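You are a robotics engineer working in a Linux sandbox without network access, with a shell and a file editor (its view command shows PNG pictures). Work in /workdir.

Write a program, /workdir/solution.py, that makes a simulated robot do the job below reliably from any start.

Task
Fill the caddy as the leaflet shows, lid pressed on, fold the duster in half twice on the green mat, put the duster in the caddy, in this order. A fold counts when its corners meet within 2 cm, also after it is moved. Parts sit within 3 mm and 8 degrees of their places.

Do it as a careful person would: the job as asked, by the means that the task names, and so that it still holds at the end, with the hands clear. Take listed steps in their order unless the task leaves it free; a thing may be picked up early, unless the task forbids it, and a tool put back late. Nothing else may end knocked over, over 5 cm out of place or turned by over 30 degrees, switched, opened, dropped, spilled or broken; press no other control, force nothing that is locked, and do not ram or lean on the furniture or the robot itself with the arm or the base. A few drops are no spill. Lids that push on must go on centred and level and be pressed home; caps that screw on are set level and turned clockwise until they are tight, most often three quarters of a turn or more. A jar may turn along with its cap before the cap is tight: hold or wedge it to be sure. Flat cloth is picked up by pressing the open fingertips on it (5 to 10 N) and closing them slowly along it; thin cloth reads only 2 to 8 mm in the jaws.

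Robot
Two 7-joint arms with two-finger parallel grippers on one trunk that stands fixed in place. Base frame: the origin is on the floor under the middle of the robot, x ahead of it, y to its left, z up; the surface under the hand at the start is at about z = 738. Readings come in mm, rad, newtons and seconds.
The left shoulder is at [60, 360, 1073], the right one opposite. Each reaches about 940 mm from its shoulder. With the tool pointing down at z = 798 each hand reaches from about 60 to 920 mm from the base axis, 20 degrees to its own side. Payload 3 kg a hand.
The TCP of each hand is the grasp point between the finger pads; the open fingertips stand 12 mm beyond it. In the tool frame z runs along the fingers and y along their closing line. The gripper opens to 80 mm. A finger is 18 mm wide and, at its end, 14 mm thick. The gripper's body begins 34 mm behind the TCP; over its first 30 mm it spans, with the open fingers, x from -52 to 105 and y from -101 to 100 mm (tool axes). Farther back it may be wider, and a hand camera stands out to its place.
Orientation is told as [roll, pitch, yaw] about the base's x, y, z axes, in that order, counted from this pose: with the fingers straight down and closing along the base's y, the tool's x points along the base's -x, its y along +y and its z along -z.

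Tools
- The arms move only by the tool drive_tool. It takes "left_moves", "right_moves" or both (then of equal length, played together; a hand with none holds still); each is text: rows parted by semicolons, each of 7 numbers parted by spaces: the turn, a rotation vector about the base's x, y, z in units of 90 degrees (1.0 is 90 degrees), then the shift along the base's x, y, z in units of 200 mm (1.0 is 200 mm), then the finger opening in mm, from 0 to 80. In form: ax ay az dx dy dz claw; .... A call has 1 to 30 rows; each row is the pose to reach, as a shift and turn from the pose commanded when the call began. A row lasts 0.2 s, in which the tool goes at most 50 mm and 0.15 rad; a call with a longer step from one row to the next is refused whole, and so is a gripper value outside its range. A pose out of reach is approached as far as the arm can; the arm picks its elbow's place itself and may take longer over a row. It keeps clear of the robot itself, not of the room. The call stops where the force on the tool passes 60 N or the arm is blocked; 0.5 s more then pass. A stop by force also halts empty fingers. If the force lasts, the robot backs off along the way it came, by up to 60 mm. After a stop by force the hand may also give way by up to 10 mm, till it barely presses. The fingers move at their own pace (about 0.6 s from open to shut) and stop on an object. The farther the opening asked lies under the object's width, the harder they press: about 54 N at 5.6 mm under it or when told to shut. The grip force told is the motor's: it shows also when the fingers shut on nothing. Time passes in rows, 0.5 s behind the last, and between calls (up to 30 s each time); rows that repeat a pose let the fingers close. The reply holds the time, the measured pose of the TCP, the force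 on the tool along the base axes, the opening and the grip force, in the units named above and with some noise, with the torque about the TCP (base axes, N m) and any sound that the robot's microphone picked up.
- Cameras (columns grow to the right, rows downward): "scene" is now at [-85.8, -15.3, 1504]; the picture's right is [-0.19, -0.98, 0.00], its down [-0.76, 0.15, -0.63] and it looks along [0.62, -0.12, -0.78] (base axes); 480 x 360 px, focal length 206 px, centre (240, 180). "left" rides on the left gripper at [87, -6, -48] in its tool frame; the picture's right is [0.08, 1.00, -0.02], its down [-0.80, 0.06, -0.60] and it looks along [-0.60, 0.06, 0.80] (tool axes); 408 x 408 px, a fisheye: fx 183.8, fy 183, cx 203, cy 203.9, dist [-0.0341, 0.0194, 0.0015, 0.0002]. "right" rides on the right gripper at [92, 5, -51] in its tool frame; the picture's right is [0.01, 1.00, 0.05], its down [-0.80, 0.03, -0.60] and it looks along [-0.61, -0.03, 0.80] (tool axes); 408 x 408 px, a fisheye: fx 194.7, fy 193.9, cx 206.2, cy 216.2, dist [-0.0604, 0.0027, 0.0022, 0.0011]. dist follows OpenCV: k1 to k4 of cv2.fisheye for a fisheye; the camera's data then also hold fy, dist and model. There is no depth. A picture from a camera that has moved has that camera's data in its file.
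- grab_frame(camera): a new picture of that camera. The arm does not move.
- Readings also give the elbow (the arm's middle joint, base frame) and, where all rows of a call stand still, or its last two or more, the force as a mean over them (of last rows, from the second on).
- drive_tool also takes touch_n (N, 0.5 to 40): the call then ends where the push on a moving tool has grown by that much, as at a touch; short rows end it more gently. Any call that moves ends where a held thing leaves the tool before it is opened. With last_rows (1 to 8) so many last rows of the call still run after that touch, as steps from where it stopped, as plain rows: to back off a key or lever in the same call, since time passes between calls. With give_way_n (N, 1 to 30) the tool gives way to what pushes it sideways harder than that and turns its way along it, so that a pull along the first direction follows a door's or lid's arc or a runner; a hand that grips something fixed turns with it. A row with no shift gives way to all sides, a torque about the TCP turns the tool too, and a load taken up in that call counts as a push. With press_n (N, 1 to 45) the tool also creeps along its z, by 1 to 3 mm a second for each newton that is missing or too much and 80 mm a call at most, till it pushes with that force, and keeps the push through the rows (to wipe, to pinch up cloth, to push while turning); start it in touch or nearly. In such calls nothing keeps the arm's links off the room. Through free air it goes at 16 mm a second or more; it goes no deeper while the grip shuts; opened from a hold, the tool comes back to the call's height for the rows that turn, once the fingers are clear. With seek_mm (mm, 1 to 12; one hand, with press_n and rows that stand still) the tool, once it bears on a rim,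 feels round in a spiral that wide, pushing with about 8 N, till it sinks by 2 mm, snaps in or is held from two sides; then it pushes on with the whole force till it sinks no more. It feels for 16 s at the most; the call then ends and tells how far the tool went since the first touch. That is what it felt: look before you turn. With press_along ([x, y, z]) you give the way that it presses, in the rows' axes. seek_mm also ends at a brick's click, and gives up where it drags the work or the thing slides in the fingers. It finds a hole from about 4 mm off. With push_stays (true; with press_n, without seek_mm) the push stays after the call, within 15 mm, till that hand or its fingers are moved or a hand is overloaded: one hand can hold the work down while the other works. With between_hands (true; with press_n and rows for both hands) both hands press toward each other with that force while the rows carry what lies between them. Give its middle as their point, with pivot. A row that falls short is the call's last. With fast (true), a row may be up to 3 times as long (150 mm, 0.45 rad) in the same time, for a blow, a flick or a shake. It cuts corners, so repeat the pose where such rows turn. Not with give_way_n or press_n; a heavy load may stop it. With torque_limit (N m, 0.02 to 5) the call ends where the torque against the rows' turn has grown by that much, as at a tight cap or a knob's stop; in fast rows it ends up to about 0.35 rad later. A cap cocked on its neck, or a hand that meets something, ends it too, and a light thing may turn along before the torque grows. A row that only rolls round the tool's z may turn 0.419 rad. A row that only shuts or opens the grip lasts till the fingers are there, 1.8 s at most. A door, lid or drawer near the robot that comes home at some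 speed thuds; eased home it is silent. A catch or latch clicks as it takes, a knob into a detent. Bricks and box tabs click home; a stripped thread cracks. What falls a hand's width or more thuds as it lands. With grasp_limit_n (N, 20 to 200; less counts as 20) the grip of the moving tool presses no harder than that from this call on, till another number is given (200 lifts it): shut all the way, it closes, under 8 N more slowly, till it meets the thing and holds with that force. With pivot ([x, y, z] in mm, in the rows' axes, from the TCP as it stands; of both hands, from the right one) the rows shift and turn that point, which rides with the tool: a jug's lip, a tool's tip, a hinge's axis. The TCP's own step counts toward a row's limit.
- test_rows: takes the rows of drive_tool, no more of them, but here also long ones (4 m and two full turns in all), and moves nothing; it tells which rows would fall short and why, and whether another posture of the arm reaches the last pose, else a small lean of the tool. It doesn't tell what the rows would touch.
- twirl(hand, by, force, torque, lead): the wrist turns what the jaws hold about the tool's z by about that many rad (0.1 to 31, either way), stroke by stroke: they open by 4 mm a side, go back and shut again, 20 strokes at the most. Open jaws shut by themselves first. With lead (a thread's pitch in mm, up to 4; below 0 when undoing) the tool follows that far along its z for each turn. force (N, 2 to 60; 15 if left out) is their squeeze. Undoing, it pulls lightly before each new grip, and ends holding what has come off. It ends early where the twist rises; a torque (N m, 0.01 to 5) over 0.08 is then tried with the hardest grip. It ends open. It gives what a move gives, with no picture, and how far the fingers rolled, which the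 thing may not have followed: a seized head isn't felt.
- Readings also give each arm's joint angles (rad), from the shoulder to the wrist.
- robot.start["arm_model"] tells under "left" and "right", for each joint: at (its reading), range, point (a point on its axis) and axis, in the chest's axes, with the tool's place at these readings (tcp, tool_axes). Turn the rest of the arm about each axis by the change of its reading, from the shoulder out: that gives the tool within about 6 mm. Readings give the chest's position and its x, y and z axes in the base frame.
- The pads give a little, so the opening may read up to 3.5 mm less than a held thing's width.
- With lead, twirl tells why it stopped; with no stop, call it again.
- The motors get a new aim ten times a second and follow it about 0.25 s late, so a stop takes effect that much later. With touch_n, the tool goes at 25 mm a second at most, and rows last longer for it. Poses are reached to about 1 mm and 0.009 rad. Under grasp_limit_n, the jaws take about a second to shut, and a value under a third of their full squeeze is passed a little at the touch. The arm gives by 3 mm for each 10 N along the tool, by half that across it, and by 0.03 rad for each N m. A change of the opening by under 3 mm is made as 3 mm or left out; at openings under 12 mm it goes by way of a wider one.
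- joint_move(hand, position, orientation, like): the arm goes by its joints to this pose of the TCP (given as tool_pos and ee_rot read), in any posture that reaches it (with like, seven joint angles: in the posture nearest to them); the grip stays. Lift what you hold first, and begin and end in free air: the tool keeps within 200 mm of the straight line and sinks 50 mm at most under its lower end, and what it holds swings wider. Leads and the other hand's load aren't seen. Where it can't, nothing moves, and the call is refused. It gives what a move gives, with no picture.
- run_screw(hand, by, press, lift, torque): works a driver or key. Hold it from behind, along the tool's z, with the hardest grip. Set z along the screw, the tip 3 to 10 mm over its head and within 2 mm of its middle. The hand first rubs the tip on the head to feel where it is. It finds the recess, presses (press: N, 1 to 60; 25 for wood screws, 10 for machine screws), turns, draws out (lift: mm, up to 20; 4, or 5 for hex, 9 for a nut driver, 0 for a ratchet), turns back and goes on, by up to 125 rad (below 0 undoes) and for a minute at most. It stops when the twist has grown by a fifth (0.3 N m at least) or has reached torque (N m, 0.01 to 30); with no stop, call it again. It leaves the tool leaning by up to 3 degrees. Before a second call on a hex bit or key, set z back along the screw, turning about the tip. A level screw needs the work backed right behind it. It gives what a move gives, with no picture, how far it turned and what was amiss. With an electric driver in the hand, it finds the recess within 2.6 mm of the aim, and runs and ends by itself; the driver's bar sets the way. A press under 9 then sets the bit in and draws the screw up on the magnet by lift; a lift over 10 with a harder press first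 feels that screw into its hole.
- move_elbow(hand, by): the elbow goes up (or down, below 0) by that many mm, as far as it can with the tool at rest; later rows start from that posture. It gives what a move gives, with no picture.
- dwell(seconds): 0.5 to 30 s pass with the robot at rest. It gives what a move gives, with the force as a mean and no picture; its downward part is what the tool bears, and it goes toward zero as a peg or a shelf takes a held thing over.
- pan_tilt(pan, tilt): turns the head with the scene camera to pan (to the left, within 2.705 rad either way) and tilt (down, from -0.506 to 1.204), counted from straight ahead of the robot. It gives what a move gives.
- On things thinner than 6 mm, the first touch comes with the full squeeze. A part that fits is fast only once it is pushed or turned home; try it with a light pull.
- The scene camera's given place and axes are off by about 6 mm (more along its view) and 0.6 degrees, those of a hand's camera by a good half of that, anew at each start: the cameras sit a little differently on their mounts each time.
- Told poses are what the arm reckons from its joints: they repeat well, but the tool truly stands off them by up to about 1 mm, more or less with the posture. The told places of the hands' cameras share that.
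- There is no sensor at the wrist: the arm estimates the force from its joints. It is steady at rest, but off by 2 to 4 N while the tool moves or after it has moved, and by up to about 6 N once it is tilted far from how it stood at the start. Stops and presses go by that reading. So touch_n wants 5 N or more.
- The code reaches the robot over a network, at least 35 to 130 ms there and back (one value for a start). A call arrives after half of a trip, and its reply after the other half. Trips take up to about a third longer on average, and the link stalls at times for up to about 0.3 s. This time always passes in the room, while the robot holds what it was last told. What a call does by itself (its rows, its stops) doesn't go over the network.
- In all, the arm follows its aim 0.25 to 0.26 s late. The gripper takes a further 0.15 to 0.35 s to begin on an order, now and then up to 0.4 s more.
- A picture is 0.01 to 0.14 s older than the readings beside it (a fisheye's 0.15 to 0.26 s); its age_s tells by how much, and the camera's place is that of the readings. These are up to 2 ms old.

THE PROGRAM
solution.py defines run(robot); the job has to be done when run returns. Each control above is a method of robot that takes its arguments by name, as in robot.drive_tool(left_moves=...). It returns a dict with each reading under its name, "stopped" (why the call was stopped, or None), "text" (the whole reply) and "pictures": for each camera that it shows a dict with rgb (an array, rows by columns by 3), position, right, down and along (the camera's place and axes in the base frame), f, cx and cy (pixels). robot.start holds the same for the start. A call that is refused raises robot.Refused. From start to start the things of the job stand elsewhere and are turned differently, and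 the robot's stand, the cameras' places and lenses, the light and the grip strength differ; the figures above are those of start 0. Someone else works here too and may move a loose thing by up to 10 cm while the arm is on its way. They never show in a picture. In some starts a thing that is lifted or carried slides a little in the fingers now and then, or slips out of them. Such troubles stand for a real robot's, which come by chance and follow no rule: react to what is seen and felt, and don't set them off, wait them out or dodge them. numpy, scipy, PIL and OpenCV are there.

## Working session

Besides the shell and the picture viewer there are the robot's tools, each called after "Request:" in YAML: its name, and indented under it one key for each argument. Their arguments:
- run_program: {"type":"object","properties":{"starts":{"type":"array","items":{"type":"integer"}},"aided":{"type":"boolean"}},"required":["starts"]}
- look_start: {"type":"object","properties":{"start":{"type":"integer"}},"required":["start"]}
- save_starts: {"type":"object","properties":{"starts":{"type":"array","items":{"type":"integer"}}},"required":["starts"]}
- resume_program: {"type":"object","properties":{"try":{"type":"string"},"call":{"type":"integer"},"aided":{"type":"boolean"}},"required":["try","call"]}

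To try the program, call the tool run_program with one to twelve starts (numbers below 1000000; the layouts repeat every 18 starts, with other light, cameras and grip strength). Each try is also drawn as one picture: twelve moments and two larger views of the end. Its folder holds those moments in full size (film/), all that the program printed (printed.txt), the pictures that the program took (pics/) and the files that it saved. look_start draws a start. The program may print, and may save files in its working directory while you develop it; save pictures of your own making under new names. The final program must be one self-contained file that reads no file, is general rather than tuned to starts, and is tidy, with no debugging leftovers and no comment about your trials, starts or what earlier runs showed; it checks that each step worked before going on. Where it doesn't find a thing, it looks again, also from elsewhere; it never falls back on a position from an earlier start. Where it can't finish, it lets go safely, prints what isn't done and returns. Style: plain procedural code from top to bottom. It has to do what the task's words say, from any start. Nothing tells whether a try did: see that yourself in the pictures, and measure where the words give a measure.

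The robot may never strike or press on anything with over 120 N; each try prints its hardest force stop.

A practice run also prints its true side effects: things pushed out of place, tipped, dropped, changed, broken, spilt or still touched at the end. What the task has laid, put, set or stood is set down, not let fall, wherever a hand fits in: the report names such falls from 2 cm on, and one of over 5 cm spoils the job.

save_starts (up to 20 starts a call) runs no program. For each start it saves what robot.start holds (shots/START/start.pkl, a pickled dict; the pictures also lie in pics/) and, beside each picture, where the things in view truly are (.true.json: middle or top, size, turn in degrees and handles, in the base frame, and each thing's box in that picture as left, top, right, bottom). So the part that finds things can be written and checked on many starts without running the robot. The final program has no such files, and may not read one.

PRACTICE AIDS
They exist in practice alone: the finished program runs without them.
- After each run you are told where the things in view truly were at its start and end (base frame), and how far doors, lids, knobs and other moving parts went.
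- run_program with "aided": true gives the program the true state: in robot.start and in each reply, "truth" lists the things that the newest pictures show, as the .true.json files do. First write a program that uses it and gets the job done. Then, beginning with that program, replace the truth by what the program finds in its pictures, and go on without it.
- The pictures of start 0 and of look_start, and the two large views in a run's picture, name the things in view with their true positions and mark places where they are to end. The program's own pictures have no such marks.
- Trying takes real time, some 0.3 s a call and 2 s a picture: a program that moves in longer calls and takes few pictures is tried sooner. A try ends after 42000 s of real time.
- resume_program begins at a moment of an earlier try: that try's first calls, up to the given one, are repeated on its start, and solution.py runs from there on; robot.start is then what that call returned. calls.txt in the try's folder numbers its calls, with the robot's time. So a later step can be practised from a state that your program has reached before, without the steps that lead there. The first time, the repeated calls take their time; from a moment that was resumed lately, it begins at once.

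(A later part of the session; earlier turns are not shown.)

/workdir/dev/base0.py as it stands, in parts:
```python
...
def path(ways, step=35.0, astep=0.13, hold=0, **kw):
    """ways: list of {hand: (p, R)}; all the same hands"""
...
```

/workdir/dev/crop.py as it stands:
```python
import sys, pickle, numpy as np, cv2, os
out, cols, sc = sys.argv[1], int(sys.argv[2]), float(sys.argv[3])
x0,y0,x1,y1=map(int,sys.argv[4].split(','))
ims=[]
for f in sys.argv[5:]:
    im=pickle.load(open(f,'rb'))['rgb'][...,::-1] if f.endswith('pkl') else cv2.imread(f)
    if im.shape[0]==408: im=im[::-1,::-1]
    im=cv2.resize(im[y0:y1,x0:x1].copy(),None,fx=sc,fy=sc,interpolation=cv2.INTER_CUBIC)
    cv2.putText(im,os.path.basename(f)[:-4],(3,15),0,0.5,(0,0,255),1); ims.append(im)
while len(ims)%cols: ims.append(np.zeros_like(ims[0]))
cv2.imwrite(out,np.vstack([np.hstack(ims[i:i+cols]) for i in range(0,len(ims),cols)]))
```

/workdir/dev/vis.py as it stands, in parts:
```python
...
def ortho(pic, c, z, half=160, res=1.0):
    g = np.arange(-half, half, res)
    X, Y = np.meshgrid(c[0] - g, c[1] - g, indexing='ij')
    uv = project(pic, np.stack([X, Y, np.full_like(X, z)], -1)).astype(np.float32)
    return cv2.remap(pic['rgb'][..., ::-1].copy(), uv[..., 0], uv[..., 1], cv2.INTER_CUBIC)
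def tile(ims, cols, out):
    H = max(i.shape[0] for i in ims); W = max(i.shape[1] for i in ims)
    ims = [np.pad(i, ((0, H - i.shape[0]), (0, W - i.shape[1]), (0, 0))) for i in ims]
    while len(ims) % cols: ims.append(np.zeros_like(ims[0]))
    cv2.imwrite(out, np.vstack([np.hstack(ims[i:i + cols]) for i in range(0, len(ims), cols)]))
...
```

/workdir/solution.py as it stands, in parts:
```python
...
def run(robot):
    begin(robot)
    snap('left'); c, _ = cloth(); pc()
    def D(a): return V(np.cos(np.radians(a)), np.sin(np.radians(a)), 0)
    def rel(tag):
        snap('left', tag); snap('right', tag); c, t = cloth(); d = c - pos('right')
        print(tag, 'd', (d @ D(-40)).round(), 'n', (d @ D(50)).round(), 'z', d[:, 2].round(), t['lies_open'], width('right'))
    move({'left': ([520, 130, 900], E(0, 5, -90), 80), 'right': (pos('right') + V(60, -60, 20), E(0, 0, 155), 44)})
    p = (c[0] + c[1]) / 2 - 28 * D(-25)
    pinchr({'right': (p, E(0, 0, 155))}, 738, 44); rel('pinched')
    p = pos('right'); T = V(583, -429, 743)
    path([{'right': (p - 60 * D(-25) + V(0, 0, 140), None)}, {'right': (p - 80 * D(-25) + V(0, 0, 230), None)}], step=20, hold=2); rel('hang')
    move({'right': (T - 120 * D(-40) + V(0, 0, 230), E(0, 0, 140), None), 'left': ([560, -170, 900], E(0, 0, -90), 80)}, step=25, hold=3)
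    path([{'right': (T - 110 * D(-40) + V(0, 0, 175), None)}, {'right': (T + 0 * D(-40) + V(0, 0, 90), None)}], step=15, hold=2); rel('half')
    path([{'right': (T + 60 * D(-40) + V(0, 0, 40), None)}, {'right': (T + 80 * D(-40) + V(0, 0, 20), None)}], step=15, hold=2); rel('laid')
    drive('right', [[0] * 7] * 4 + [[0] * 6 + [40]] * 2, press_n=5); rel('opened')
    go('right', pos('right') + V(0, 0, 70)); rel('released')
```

Request:
resume_program:
  try: "030_start0"
  call: 156
  aided: true

```text
start 0: the program ran to its end; ended at 210 s after 23 calls; force stops 0; side effects: none; picture: runs/032_start0/film.png
truly, at the start (base frame, mm): wax tin middle [774.0, 75.0, 757.0], turned 113.0 degrees; wax brush middle [653.0, 185.0, 747.0], turned 169.0 degrees; tin lid middle [744.0, 258.0, 743.0], turned 63.0 degrees; duster middle [500.0, 203.0, 754.0], its own corners [[593.0, 241.0, 739.0], [589.0, 159.0, 752.0], [394.0, 193.0, 738.0], [473.0, 301.0, 738.0]], 27% lying open; green mat top [699.0, -129.0, 738.0], turned -92.0 degrees; caddy top [583.0, -429.0, 743.0], turned -85.0 degrees; caddy middle [548.0, -432.0, 752.0], turned -85.0 degrees; waxing caddy leaflet middle [848.0, -241.0, 865.0], turned -85.0 degrees
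truly, at the end (base frame, mm): wax tin middle [774.0, 75.0, 757.0], turned 113.0 degrees; wax brush middle [649.0, 199.0, 747.0], turned 13.0 degrees; tin lid middle [744.0, 258.0, 743.0], turned 63.0 degrees; duster middle [547.0, -359.0, 756.0], its own corners [[508.0, -235.0, 738.0], [575.0, -302.0, 738.0], [684.0, -480.0, 744.0], [566.0, -265.0, 740.0]], 35% lying open; green mat top [699.0, -129.0, 738.0], turned -92.0 degrees; caddy top [583.0, -429.0, 743.0], turned -85.0 degrees; caddy middle [548.0, -432.0, 752.0], turned -85.0 degrees; ladder rung middle [591.0, -660.0, 848.0], turned -92.0 degrees; ladder rung middle [529.0, -657.0, 848.0], turned -92.0 degrees; rung stand middle [529.0, -657.0, 753.0], turned -2.0 degrees; ladder rung middle [466.0, -655.0, 848.0], turned -92.0 degrees; waxing caddy leaflet middle [848.0, -241.0, 865.0], turned -85.0 degrees
 corners [[597, -48, 738], [589, -58, 738], [621, -47, 741], [565, -22, 742]] open 0.26 top 766.0 {'centre': [520.0, -11.0, 743.0]} wall=64 t 185.2
pinch took 3.4 right [569.  -40.2 754.4] w 2.2 54.1 [-4.4 -0.8 10.4]
pinched d [ 32.  28.  47. -13.] n [14.  4. 17.  3.] z [-16. -16.  -1. -14.] 0.23 2.2
  short right 71
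hang d [89. 84. 47. 43.] n [32. 21. 20. 27.] z [-178. -178.  -15. -174.] 0.16 2.2
half d [-180.  -97.   47. -183.] n [106.  67.  -5.  82.] z [-94. -95. -28. -72.] 0.25 2.2
laid d [-262. -173.   33. -206.] n [102.  92.  13. 115.] z [-26. -26. -20. -16.] 0.33 2.2
opened d [-262. -168.   29. -199.] n [ 99.  93.  26. 114.] z [-20. -20. -14. -18.] 0.36 40.0
released d [-261. -167.   31. -198.] n [100.  92.  26. 115.] z [-88. -88. -82. -86.] 0.35 40.2
```

```bash
cd /workdir && python dev/crop.py tmp/a.png 6 1.1 74,50,334,290 $(ls runs/032_start0/snap_*right*.pkl) $(ls runs/032_start0/snap_*left*.pkl | tail -6)
```

```text
(no output)
```

View /workdir/tmp/a.png

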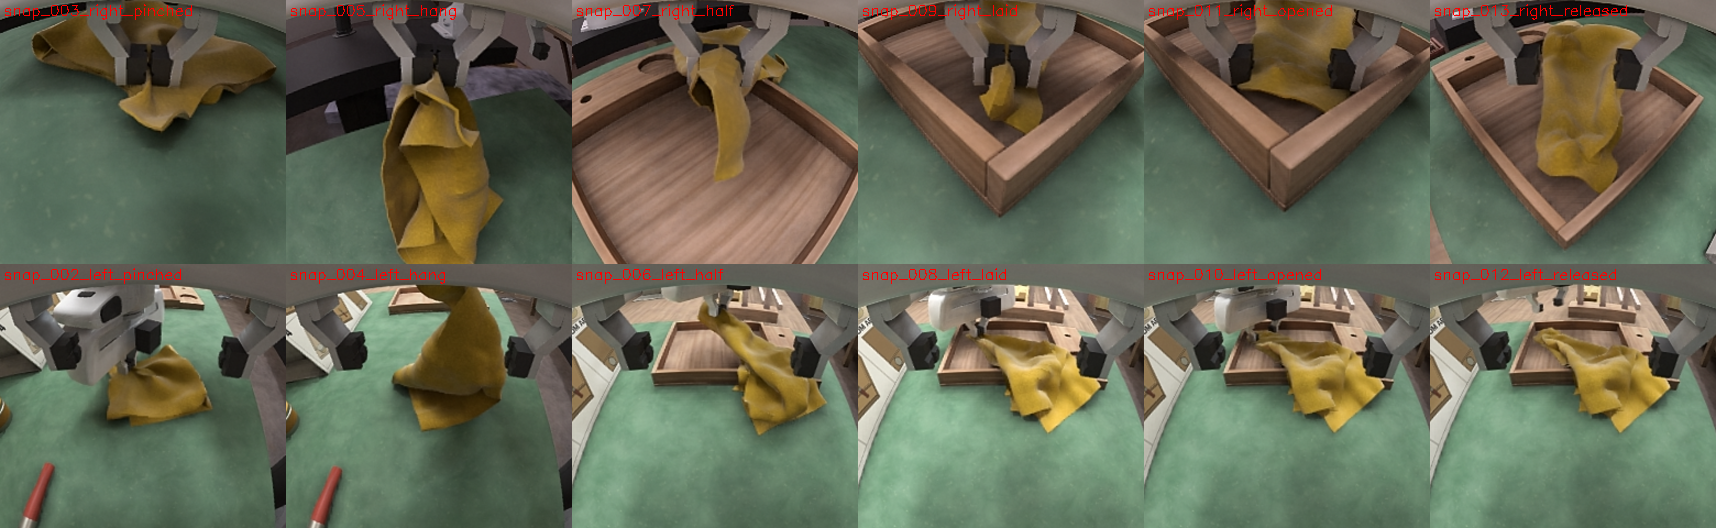

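```bash
cd /workdir && sed -i 's/- 28 \* D(-25)/- 52 * D(-25)/; s/738, 44); rel/738, 60); rel/; s/\[520, 130, 900\]/[520, 180, 900]/; s/T + 60 \* D/T + 40 * D/; s/T + 80 \* D/T + 60 * D/; s/V(0, 0, 175)/V(0, 0, 155)/; s/\[560, -170, 900\]/[560, -130, 900]/' solution.py
```

```text
(no output)
```

Request:
resume_program:
  try: "030_start0"
  call: 156
  aided: true

```text
start 0: the program ran to its end; ended at 211 s after 23 calls; force stops 0; side effects: none; picture: runs/033_start0/film.png
truly, at the start (base frame, mm): wax tin middle [774.0, 75.0, 757.0], turned 113.0 degrees; wax brush middle [653.0, 185.0, 747.0], turned 169.0 degrees; tin lid middle [744.0, 258.0, 743.0], turned 63.0 degrees; duster middle [500.0, 203.0, 754.0], its own corners [[593.0, 241.0, 739.0], [589.0, 159.0, 752.0], [394.0, 193.0, 738.0], [473.0, 301.0, 738.0]], 27% lying open; green mat top [699.0, -129.0, 738.0], turned -92.0 degrees; caddy top [583.0, -429.0, 743.0], turned -85.0 degrees; caddy middle [548.0, -432.0, 752.0], turned -85.0 degrees; waxing caddy leaflet middle [848.0, -241.0, 865.0], turned -85.0 degrees
truly, at the end (base frame, mm): wax tin middle [774.0, 75.0, 757.0], turned 113.0 degrees; wax brush middle [649.0, 199.0, 747.0], turned 13.0 degrees; tin lid middle [744.0, 258.0, 743.0], turned 63.0 degrees; duster middle [572.0, -418.0, 758.0], its own corners [[547.0, -304.0, 763.0], [549.0, -401.0, 744.0], [685.0, -510.0, 744.0], [649.0, -469.0, 747.0]], 33% lying open; green mat top [699.0, -129.0, 738.0], turned -92.0 degrees; caddy top [583.0, -429.0, 743.0], turned -85.0 degrees; caddy middle [548.0, -432.0, 752.0], turned -85.0 degrees; ladder rung middle [591.0, -660.0, 848.0], turned -92.0 degrees; ladder rung middle [529.0, -657.0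, 848.0], turned -92.0 degrees; rung stand middle [529.0, -657.0, 753.0], turned -2.0 degrees; ladder rung middle [466.0, -655.0, 848.0], turned -92.0 degrees; waxing caddy leaflet middle [848.0, -241.0, 865.0], turned -85.0 degrees
 corners [[597, -48, 738], [589, -58, 738], [621, -47, 741], [565, -22, 742]] open 0.26 top 766.0 {'centre': [520.0, -11.0, 743.0]} wall=0 t 185.2
pinch took 3.6 right [547.1 -30.3 754.4] w 2.7 54.1 [-3.3 -1.3  9.1]
pinched d [51. 51. 66. 16.] n [26. 14. 13.  5.] z [-16. -16.  -2. -13.] 0.2 2.7
  short right 7
hang d [53. 59. 66. 18.] n [14. -7. 13.  6.] z [-223. -194.   -1.  -18.] 0.13 2.7
half d [-122.  -80.   68.   19.] n [71.  2. -4.  1.] z [-94. -88.  -1. -21.] 0.25 2.7
laid d [-168. -105.   62.   21.] n [ 73.  -0. -12.  -2.] z [ -3. -20. -10. -11.] 0.29 2.7
opened d [-168. -104.   69.   19.] n [72. -1.  3. 11.] z [  3. -16. -16. -13.] 0.33 39.6
released d [-167. -103.   71.   17.] n [73. -0.  4. 12.] z [-67. -86. -86. -83.] 0.33 39.6
```

```bash
cd /workdir && python dev/crop.py tmp/a.png 6 1.1 74,50,334,290 $(ls runs/033_start0/snap_*right*.pkl) $(ls runs/033_start0/snap_*left*.pkl | tail -6)
```

```text
(no output)
```

View /workdir/tmp/a.png

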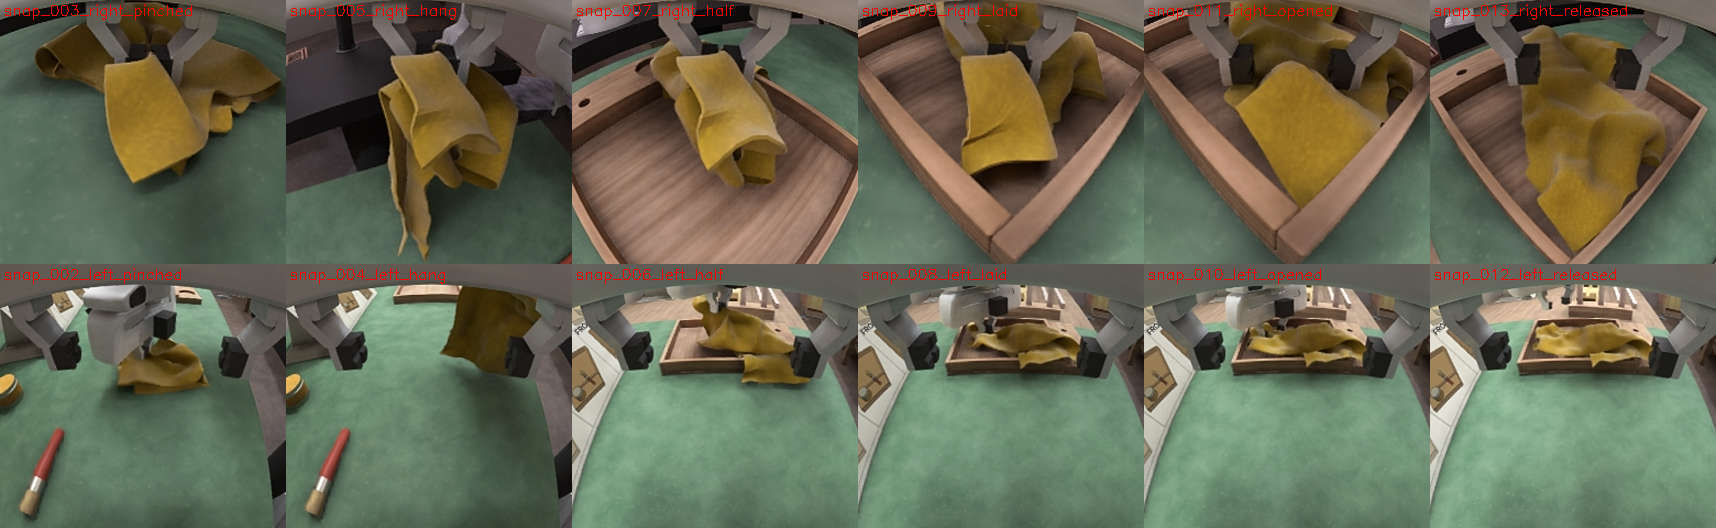

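```bash
cd /workdir && cat > tmp/t.py <<'EOF'
import sys; sys.path.insert(0,'dev')
from vis import *
L=lambda n: pickle.load(open(glob.glob('runs/004_start0/snap_%03d*'%n)[0],'rb'))
def grid(im,res):
    for k in range(0,im.shape[0],int(20/res)):
        cv2.line(im,(k,0),(k,6),(255,255,255)); cv2.line(im,(0,k),(6,k),(255,255,255))
    return im
ims=[grid(ortho(L(4),[548,-432],763,160,0.64),0.64),grid(ortho(L(5),[448,-432],763,125,0.5),0.5),grid(ortho(L(8),[653,185],748,80,0.32),0.32),
 grid(ortho(L(6),[774,75],777,80,0.32),0.32),grid(ortho(L(7),[744,258],748,80,0.32),0.32)]
p=pickle.load(open('runs/032_start0/snap_002_left_pinched.pkl','rb'))['rgb'][::-1,::-1,::-1][40:200,90:250]
ims.append(cv2.resize(p,(500,500),interpolation=cv2.INTER_CUBIC))
for n in (4,5,6,7,8): print(n,L(n)['position'])
tile(ims,3,'tmp/a.png')
EOF
python tmp/t.py
```

```text
4 [ 489.8 -426.7  979.9]
5 [ 387.8 -436.9  870.3]
6 [693.5  69.3 877.5]
7 [661.9 252.6 846.1]
8 [593.2 180.1 857. ]
```

View /workdir/tmp/a.png

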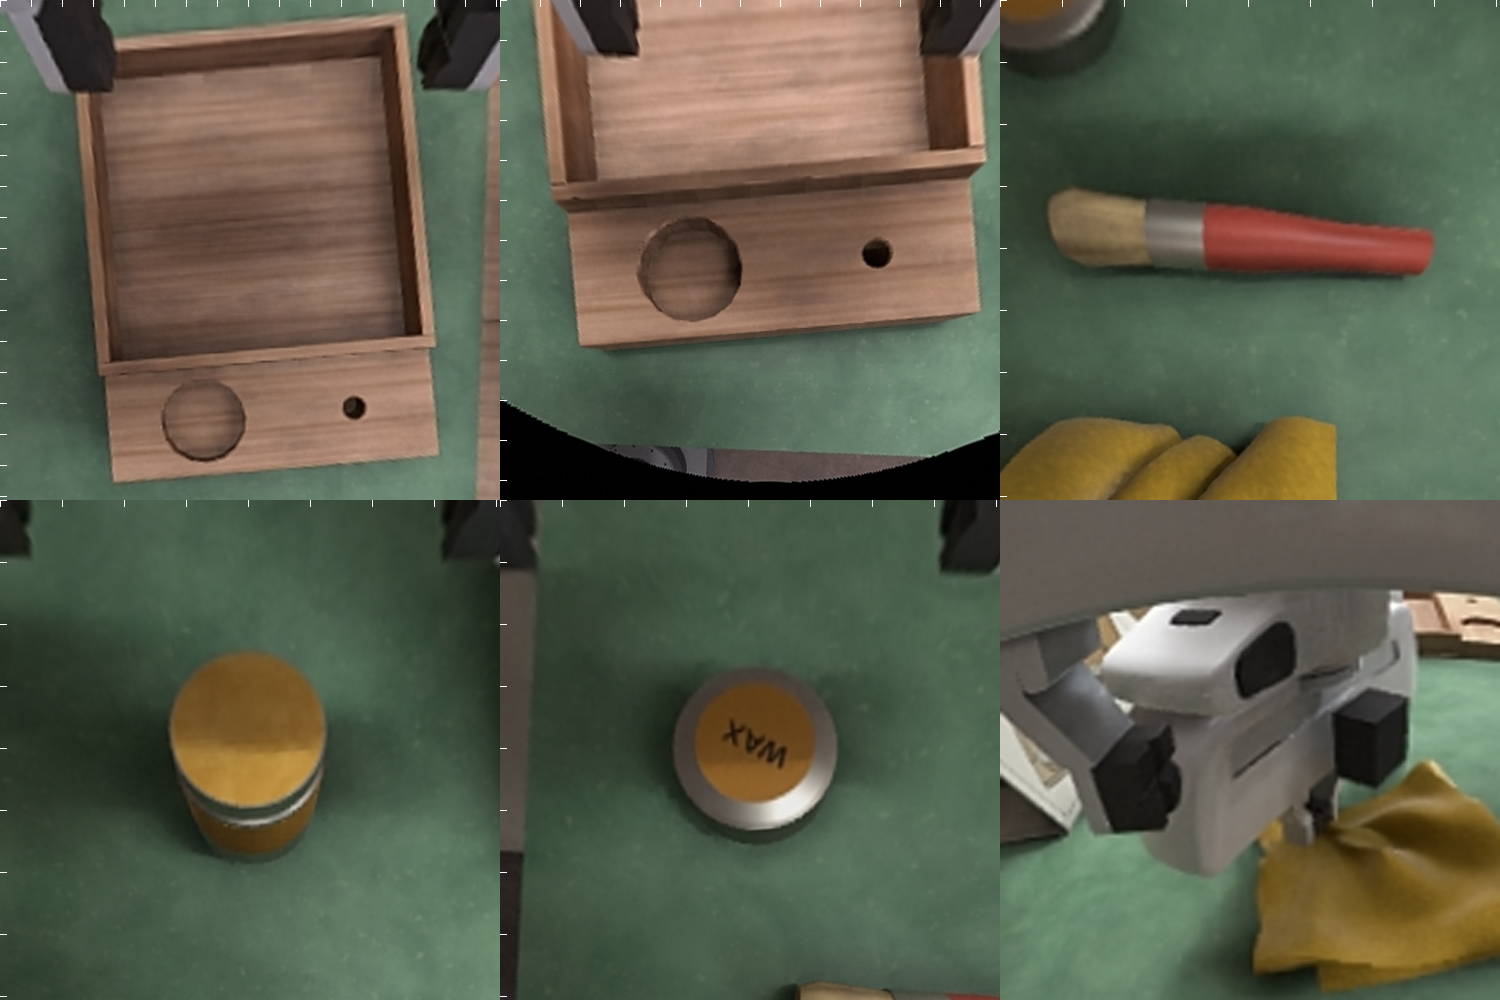

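```bash
cd /workdir && mkdir -p src && python - <<'EOF'
import pickle, numpy as np
s=pickle.load(open('shots/0/start.pkl','rb'))
m=s['arm_model']['right']
print(m if len(str(m))<1500 else str(m)[:1500])
for i in range(18):
    s=pickle.load(open(f'shots/{i}/start.pkl','rb'))
    print(i,s['left_tool_pos'],s['right_tool_pos'],np.round(s['left_ee_rot'],1),end=' | ')
EOF
```

```text
{'at': [0.24435, -0.17191, 0.09774, 2.45463, 0.02199, 0.85783, 0.3262], 'range': [[-2.86234, 2.86234], [-1.72788, 1.72788], [-2.86234, 2.86234], [0.10472, 3.03687], [-2.86234, 2.86234], [-0.57596, 3.12414], [-3.64774, 2.07694]], 'point': [[60.0, -360.0, 0.0], [60.0, -360.0, 0.0], [7.6, -373.1, 311.3], [84.1, -345.7, 325.4], [409.8, -233.6, 136.7], [409.8, -233.6, 136.7], [493.2, -205.4, 29.7]], 'axis': [[0.0, 0.0, 1.0], [-0.2419, 0.9703, 0.0], [-0.1659, -0.0414, 0.9853], [-0.334, 0.9424, -0.0167], [0.7167, 0.2424, -0.6539], [-0.3205, 0.9473, 0.0], [0.0002, 0.0001, -1.0]], 'slides': [False, False, False, False, False, False, False], 'tcp': [493.2, -205.4, -70.3], 'tool_axes': [[-1.0, 0.0, -0.0002], [0.0, 1.0, 0.0001], [0.0002, 0.0001, -1.0]]}
0 [575.5, 290.0, 1047.3] [493.1, -205.5, 1002.9] [0. 0. 0.] | 1 [535.8, 374.2, 988.5] [496.2, -162.9, 1009.8] [0. 0. 0.] | 2 [493.5, 314.6, 1080.8] [589.0, -148.4, 1028.7] [0. 0. 0.] | 3 [497.7, 188.0, 1006.3] [601.8, -302.9, 1015.8] [ 0. -0.  0.] | 4 [409.7, 31.1, 1077.5] [423.0, -382.1, 1010.6] [0. 0. 0.] | 5 [522.6, 240.5, 975.3] [520.7, -220.7, 1037.9] [-0. -0.  0.] | 6 [569.1, 291.1, 1007.3] [518.6, -183.2, 991.0] [0. 0. 0.] | 7 [489.4, 329.3, 1059.7] [610.3, -133.0, 1041.9] [0. 0. 0.] | 8 [538.8, 350.3, 1022.6] [626.3, -134.0, 1013.8] [0. 0. 0.] | 9 [416.5, 307.6, 1064.0] [480.5, -69.5, 1037.7] [ 0. -0.  0.] | 10 [331.0, 680.4, 1050.1] [603.7, -142.9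, 1061.7] [-0.  0.  0.] | 11 [511.8, 193.7, 1084.8] [508.2, -279.5, 1043.3] [ 0.  0. -0.] | 12 [517.0, 280.7, 1020.9] [515.0, -106.2, 1086.7] [0. 0. 0.] | 13 [615.7, 256.9, 992.6] [453.2, -241.6, 1003.7] [0. 0. 0.] | 14 [634.6, 265.3, 993.3] [475.3, -233.1, 1060.4] [0. 0. 0.] | 15 [578.3, 277.0, 993.6] [539.7, -152.4, 1005.1] [0. 0. 0.] | 16 [604.7, 269.4, 1039.5] [548.0, -223.1, 998.1] [ 0. -0. -0.] | 17 [448.1, 282.8, 1079.0] [653.7, -117.0, 1014.7] [0. 0. 0.] | 
```

```bash
cd /workdir && cat > src/a_head.py <<'EOF'
"""Fill the waxing caddy, fold the duster in half twice and lay it in the caddy.

Lengths are in mm, angles in degrees and places in the base frame.
"""
from types import SimpleNamespace

import cv2
import numpy as np
from scipy import ndimage
from scipy.optimize import least_squares
from scipy.spatial import cKDTree
from scipy.spatial.transform import Rotation

HANDS = ("left", "right")
SIDE = {"left": 1, "right": -1}
SHOULDER = {hand: np.array([60.0, 360.0 * SIDE[hand], 1073.0]) for hand in HANDS}
TOOL_DOWN = np.diag([-1.0, 1.0, -1.0])
UP = np.array([0.0, 0.0, 1.0])
TIP = 12.0  # fingertips beyond the TCP

job = SimpleNamespace()  # the robot, its last readings and what has been found


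class Unfinished(Exception):
    """A step could not be done."""


EOF
cat > src/b_motion.py <<'EOF'
# ---------------------------------------------------------------- geometry

def unit(vector):
    return vector / max(np.linalg.norm(vector), 1e-9)


def heading(angle):
    """The level unit vector at this bearing."""
    return np.array([np.cos(np.radians(angle)), np.sin(np.radians(angle)), 0.0])


def bearing(vector):
    return np.degrees(np.arctan2(vector[1], vector[0]))


def wrap(angle):
    return (angle + 180.0) % 360.0 - 180.0


def apart(a, b):
    """Level distance of two places."""
    return float(np.hypot(a[0] - b[0], a[1] - b[1]))


def above(place, height):
    """The point at this height over the mat."""
    return np.array([place[0], place[1], job.table + height])


def turned(axis, angle):
    return Rotation.from_rotvec(np.radians(angle) * unit(axis)).as_matrix()


def facing(yaw, pitch=0.0, roll=0.0):
    """Tool axes; the hand camera looks along yaw, and a positive pitch raises it."""
    return Rotation.from_euler("xyz", [roll, pitch, yaw], degrees=True).as_matrix() @ TOOL_DOWN


def tilt_and_yaw(hand, point, axes):
    """Split tool axes into a level rotation vector and a yaw within the wrist's range."""
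    swing = np.cross(-UP, axes[:, 2])
    tilt = unit(swing) * np.arctan2(np.linalg.norm(swing), -axes[2, 2])
    yaw = bearing(Rotation.from_rotvec(-tilt).apply(-axes[:, 0]))
    middle = bearing(point - SHOULDER[hand]) - 45 * SIDE[hand]
    return tilt, middle + wrap(yaw - middle)


def wrist_twist(hand, point, axes):
    """How far the last joint stands from the middle of its range."""
    middle = bearing(point - SHOULDER[hand]) - 45 * SIDE[hand]
    return tilt_and_yaw(hand, point, axes)[1] - middle


def reach_left(hand, point, axes):
    """Reach to spare at this pose; below zero the arm can't take it."""
    to_wrist = point - 207 * axes[:, 2] - SHOULDER[hand]
    along = to_wrist @ axes[:, 2]
    stretch = np.hypot(along, np.linalg.norm(to_wrist - along * axes[:, 2]) - 88)
    return min(700 - stretch, stretch - 255, 2 * (140 - abs(wrist_twist(hand, point, axes))))


# ---------------------------------------------------------------- motion

def position(hand):
    return np.array(job.readings[hand + "_tool_pos"], float)


def tool_axes(hand):
    return Rotation.from_euler("xyz", job.readings[hand + "_ee_rot"]).as_matrix() @ TOOL_DOWN


def force(hand):
    return np.array(job.readings[hand + "_wrist_force"], float)


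def opening(hand):
    return float(job.readings[hand + "_grip_width"])


def drive(poses, **options):
    """Play {hand: [(point, axes, grip), ...]}, one pose a row; tell why it stopped early."""
    for first in range(0, len(next(iter(poses.values()))), 30):
        moves = {}
        for hand, rows in poses.items():
            texts = []
            for point, axes, grip in rows[first:first + 30]:
                turn = Rotation.from_matrix(axes @ tool_axes(hand).T).as_rotvec() / (np.pi / 2)
                row = [*turn, *((point - position(hand)) / 200), grip]
                texts.append(" ".join(f"{value:.5f}" for value in row))
                job.grip[hand] = grip
            moves[hand + "_moves"] = "; ".join(texts)
        job.readings.update(job.robot.drive_tool(**moves, **options))
        if job.readings["stopped"]:
            break
    return job.readings["stopped"]


def move(*stops, step=35.0, hold=0, grip=None, **options):
    """Go through stops, each {hand: (point, axes)}, along straight lines."""
    poses = {hand: [] for hand in stops[0]}
    last = {hand: (position(hand), *tilt_and_yaw(hand, position(hand), tool_axes(hand))) for hand in poses}
    for stop in stops:
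        goal = {hand: (point, *tilt_and_yaw(hand, point, axes)) for hand, (point, axes) in stop.items()}
        count = 1
        for hand in poses:
            shift, tilt, yaw = (np.linalg.norm(new - old) for new, old in zip(goal[hand], last[hand]))
            count = max(count, int(np.ceil(max(shift / step, (tilt + np.radians(yaw)) / 0.125))))
        for hand in poses:
            for share in np.arange(1, count + 1) / count:
                point, tilt, yaw = (old + share * (new - old) for new, old in zip(goal[hand], last[hand]))
                axes = Rotation.from_rotvec(tilt).as_matrix() @ facing(yaw)
                poses[hand].append((point, axes, job.grip[hand] if grip is None else grip))
        last = goal
    return drive({hand: rows + rows[-1:] * hold for hand, rows in poses.items()}, **options)


def go(hand, point, axes=None, **options):
    return move({hand: (point, tool_axes(hand) if axes is None else axes)}, **options)


def go_exactly(hand, point, axes):
    """Go to a pose and take out what is left of the error."""
    stopped = go(hand, point, axes, hold=1, step=25)
    if not stopped and np.linalg.norm(position(hand) - point) > 0.4:
        stopped = go(hand, point, axes, hold=1)
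    return stopped


def shift(hands, offset, **options):
    return move({hand: (position(hand) + offset, tool_axes(hand)) for hand in hands}, **options)


def work_fingers(hands, grips, **options):
    """Stand still while the fingers go through these openings."""
    return drive({hand: [(position(hand), tool_axes(hand), grip) for grip in grips] for hand in hands}, **options)


def travel(hand, point, axes, height, **options):
    """Rise to at least this height, go across and come down on a pose."""
    start = position(hand)
    level = job.table + height
    stops = [(np.append(start[:2], level), tool_axes(hand))] if start[2] < level - 5 else []
    if point[2] < level - 5:
        stops.append((np.append(point[:2], level), axes))
    return move(*({hand: stop} for stop in stops + [(point, axes)]), **options)


def touch_down(hand, depth, push=6):
    """Lower the tool until it bears on something; tell whether it did."""
    return bool(go(hand, position(hand) - depth * UP, step=max(3.0, depth / 29), touch_n=push))


EOF
cat > src/c_vision.py <<'EOF'
# ---------------------------------------------------------------- pictures

def take_picture(camera):
    """A picture with its camera's place and axes as arrays."""
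    picture = dict(job.robot.grab_frame(camera=camera)["pictures"][camera])
    picture["place"] = np.array(picture["position"], float)
    picture["axes"] = np.array([picture["right"], picture["down"], picture["along"]], float)
    if camera in HANDS:
        picture["place"] += tool_axes(camera) @ job.camera_offset[camera]
        picture["tool"] = (position(camera), tool_axes(camera), opening(camera))
    return picture


def project(picture, points):
    """Pixels (column, row) of points."""
    local = (points - picture["place"]) @ picture["axes"].T
    if picture.get("model") == "fisheye":
        radius = np.hypot(local[..., 0], local[..., 1]) + 1e-9
        angle = np.minimum(np.arctan2(radius, local[..., 2]), 1.5)
        scale = angle * np.polyval([*picture["dist"][::-1], 1.0], angle ** 2) / radius
    else:
        scale = 1 / np.maximum(local[..., 2], 1e-3)
    focal = np.array([picture["f"], picture.get("fy", picture["f"])])
    return local[..., :2] * scale[..., None] * focal + [picture["cx"], picture["cy"]]


def level_grid(centre, half, cell):
    """A square of level points round centre; the first index runs along x, the second along y."""
    steps = np.arange(-round(half / cell), round(half / cell) + 1) * cell
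    x, y = np.meshgrid(centre[0] + steps, centre[1] + steps, indexing="ij")
    return np.stack([x, y, np.full_like(x, centre[2])], -1)


def sample(picture, points, image=None):
    """What the picture, or an image of its size, shows at a grid of points."""
    pixels = project(picture, points).astype(np.float32)
    image = picture["rgb"] if image is None else image
    return cv2.remap(image.astype(np.float32), pixels[..., 0], pixels[..., 1], cv2.INTER_LINEAR)


def find_circle(picture, near, radii, within):
    """Centre, radius and clearness (0 to 1) of the best level circle at the height of near."""
    cell = 0.5
    grid = level_grid(near, within + radii[1] + 4, cell)
    view = cv2.GaussianBlur(np.log(sample(picture, grid) + 12), (0, 0), 1.5)
    slope = np.gradient(view, axis=0) + 1j * np.gradient(view, axis=1)
    edges = (slope ** 2).sum(-1) / ((np.abs(slope) ** 2).sum(-1) + 0.03 ** 2)
    allowed = np.linalg.norm(grid - near, axis=-1) <= within
    offsets = level_grid(np.zeros(3), radii[1] + 3, cell) @ [1, 1j, 0]
    best = (near, 0.0, 0.0)
    for radius in np.arange(radii[0], radii[1], cell):
        ring = np.exp(-((np.abs(offsets) - radius) / 0.7) ** 2)
        ring = ring / ring.sum() * np.exp(2j * np.angle(offsets))
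        score = allowed * sum(cv2.filter2D(part(edges).astype(np.float32), -1, part(ring).astype(np.float32))
                              for part in (np.real, np.imag))
        if score.max() > best[2]:
            i, j = np.unravel_index(score.argmax(), score.shape)
            weight = np.maximum(score[i - 2:i + 3, j - 2:j + 3] - 0.85 * score.max(), 0)[..., None]
            best = ((grid[i - 2:i + 3, j - 2:j + 3] * weight).sum((0, 1)) / weight.sum(), radius, score.max())
    return best


EOF
cat > dev/hooks.py <<'EOF'
# ---- development hooks
import pickle, time, sys
DEV = SimpleNamespace(n=0, truth={}, tag='', t0=time.time(), log=open('log.txt', 'w'), keep=True)
def log(*a):
    txt = ' '.join(np.array2string(x, precision=1, suppress_small=True, separator=',', max_line_width=999).replace('\n', '').replace(' ', '') if isinstance(x, np.ndarray) else ('%.2f' % x if isinstance(x, (float, np.floating)) else str(x)) for x in a)
    DEV.log.write('[%d %.0f] %s\n' % (DEV.calls, job.readings['time_s'], txt)); DEV.log.flush()
def note_truth(r):
    tr = r.get('truth') or []
    if isinstance(tr, dict): tr = tr['things']
    for t in tr: DEV.truth[t['name'] + ('_top' if 'top' in t else '')] = t
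class Spy:
    def __init__(s, robot):
        s.r = robot; s.start = robot.start; s.Refused = robot.Refused; note_truth(robot.start); DEV.calls = 0
    def __getattr__(s, name):
        def call(**k):
            r = getattr(s.r, name)(**k); DEV.calls += 1; note_truth(r); DEV.last = r
            if r.get('stopped') and 'as much as was asked' not in r['stopped']: log('STOP', sys._getframe(3).f_code.co_name, r['stopped'][:110])
            if 'sound' in r or 'microphone' in r.get('text', ''): log('SOUND', r.get('sound') or [l for l in r['text'].split('\n') if 'microphone' in l])
            return r
        return call
_take_picture = take_picture
def take_picture(camera):
    p = _take_picture(camera); DEV.n += 1
    if DEV.keep:
        d = dict(p); d['truth'] = DEV.last.get('truth'); d['table'] = getattr(job, 'table', None); d['tools'] = {h: (position(h), tool_axes(h), opening(h)) for h in HANDS}
        pickle.dump(d, open('snap_%03d_%s_%s.pkl' % (DEV.n, camera, DEV.tag or sys._getframe(1).f_code.co_name), 'wb'))
    return p
def snap(camera, tag):
    DEV.tag = tag; p = take_picture(camera); DEV.tag = ''; return p
def true(name, key='centre'): return np.array(DEV.truth[name][key], float)
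def dev_begin(robot):
    job.robot = Spy(robot); job.readings = dict(robot.start)
    if 'left_tool_pos' not in job.readings: job.readings.update(robot.dwell(seconds=0.5))
    job.grip = {h: opening(h) if job.readings[h + '_gripper_force'] < 5 else 0 for h in HANDS}
    job.camera_offset = {h: np.zeros(3) for h in HANDS}
EOF
cat > dev/x_collect.py <<'EOF'
def run(robot):
    dev_begin(robot)
    move({h: (np.array([540., 30 + 230 * SIDE[h], 1060]), facing(0, 20)) for h in HANDS}, grip=80, hold=1)
    snap('left', 'over'); snap('right', 'over')
    move({h: (np.array([480., -150 + 200 * SIDE[h], 1060]), facing(0, 10)) for h in HANDS}, grip=0, hold=1)
    snap('left', 'over'); snap('right', 'over')
    job.table = true('green mat_top', 'top')[2]
    c = true('caddy'); a = DEV.truth['caddy']['yaw'] + 90
    l = true('waxing caddy leaflet'); b = DEV.truth['waxing caddy leaflet']['yaw'] + 90
    move({'left': (np.array([450., 350, 1000]), facing(0)), 'right': (above(l - 200 * heading(b), 170), facing(b, -35))}, grip=80, hold=1)
    snap('right', 'leaf')
    go('right', above(c + 20 * heading(a), 200), facing(a, 5), hold=1); snap('right', 'caddy')
    for s, nm in ((45, 'recess'), (-56, 'hole')):
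        p = c - 108 * heading(a) + s * heading(a + 90)
        go('right', above(p + 90 * heading(a), 85), facing(a), hold=1); snap('right', nm)
    go('right', np.array([450., -350, 1000]), facing(0))
    for nm, hh in (('wax tin', 100), ('tin lid', 100), ('wax brush', 100)):
        p = true(nm); R = facing(bearing(p - SHOULDER['left']) - 170)
        go('left', above(p - 87 * R[:, 0], hh + 30), R); go('left', above(p - 87 * R[:, 0], hh), R, hold=1); snap('left', nm.split()[1])
    log(robot.test_rows(left_moves='0 0 0 0 0 0.2 80; 0 0 0 4 0 0 80'))
    log(robot.test_rows(left_moves='0 0 0 0 0 0.2 80'))
EOF
cat > dev/build.sh <<'EOF'
#!/bin/bash
# build.sh [experiment]  : dev build with hooks; no argument: final build
cd /workdir
if [ -z "$1" ]; then cat src/*.py > solution.py; else cat src/*.py dev/hooks.py "$@" > solution.py; fi
python -m py_compile solution.py && python -m pyflakes solution.py 2>/dev/null | head
EOF
chmod +x dev/build.sh; dev/build.sh dev/x_collect.py
```

```text
(no output)
```

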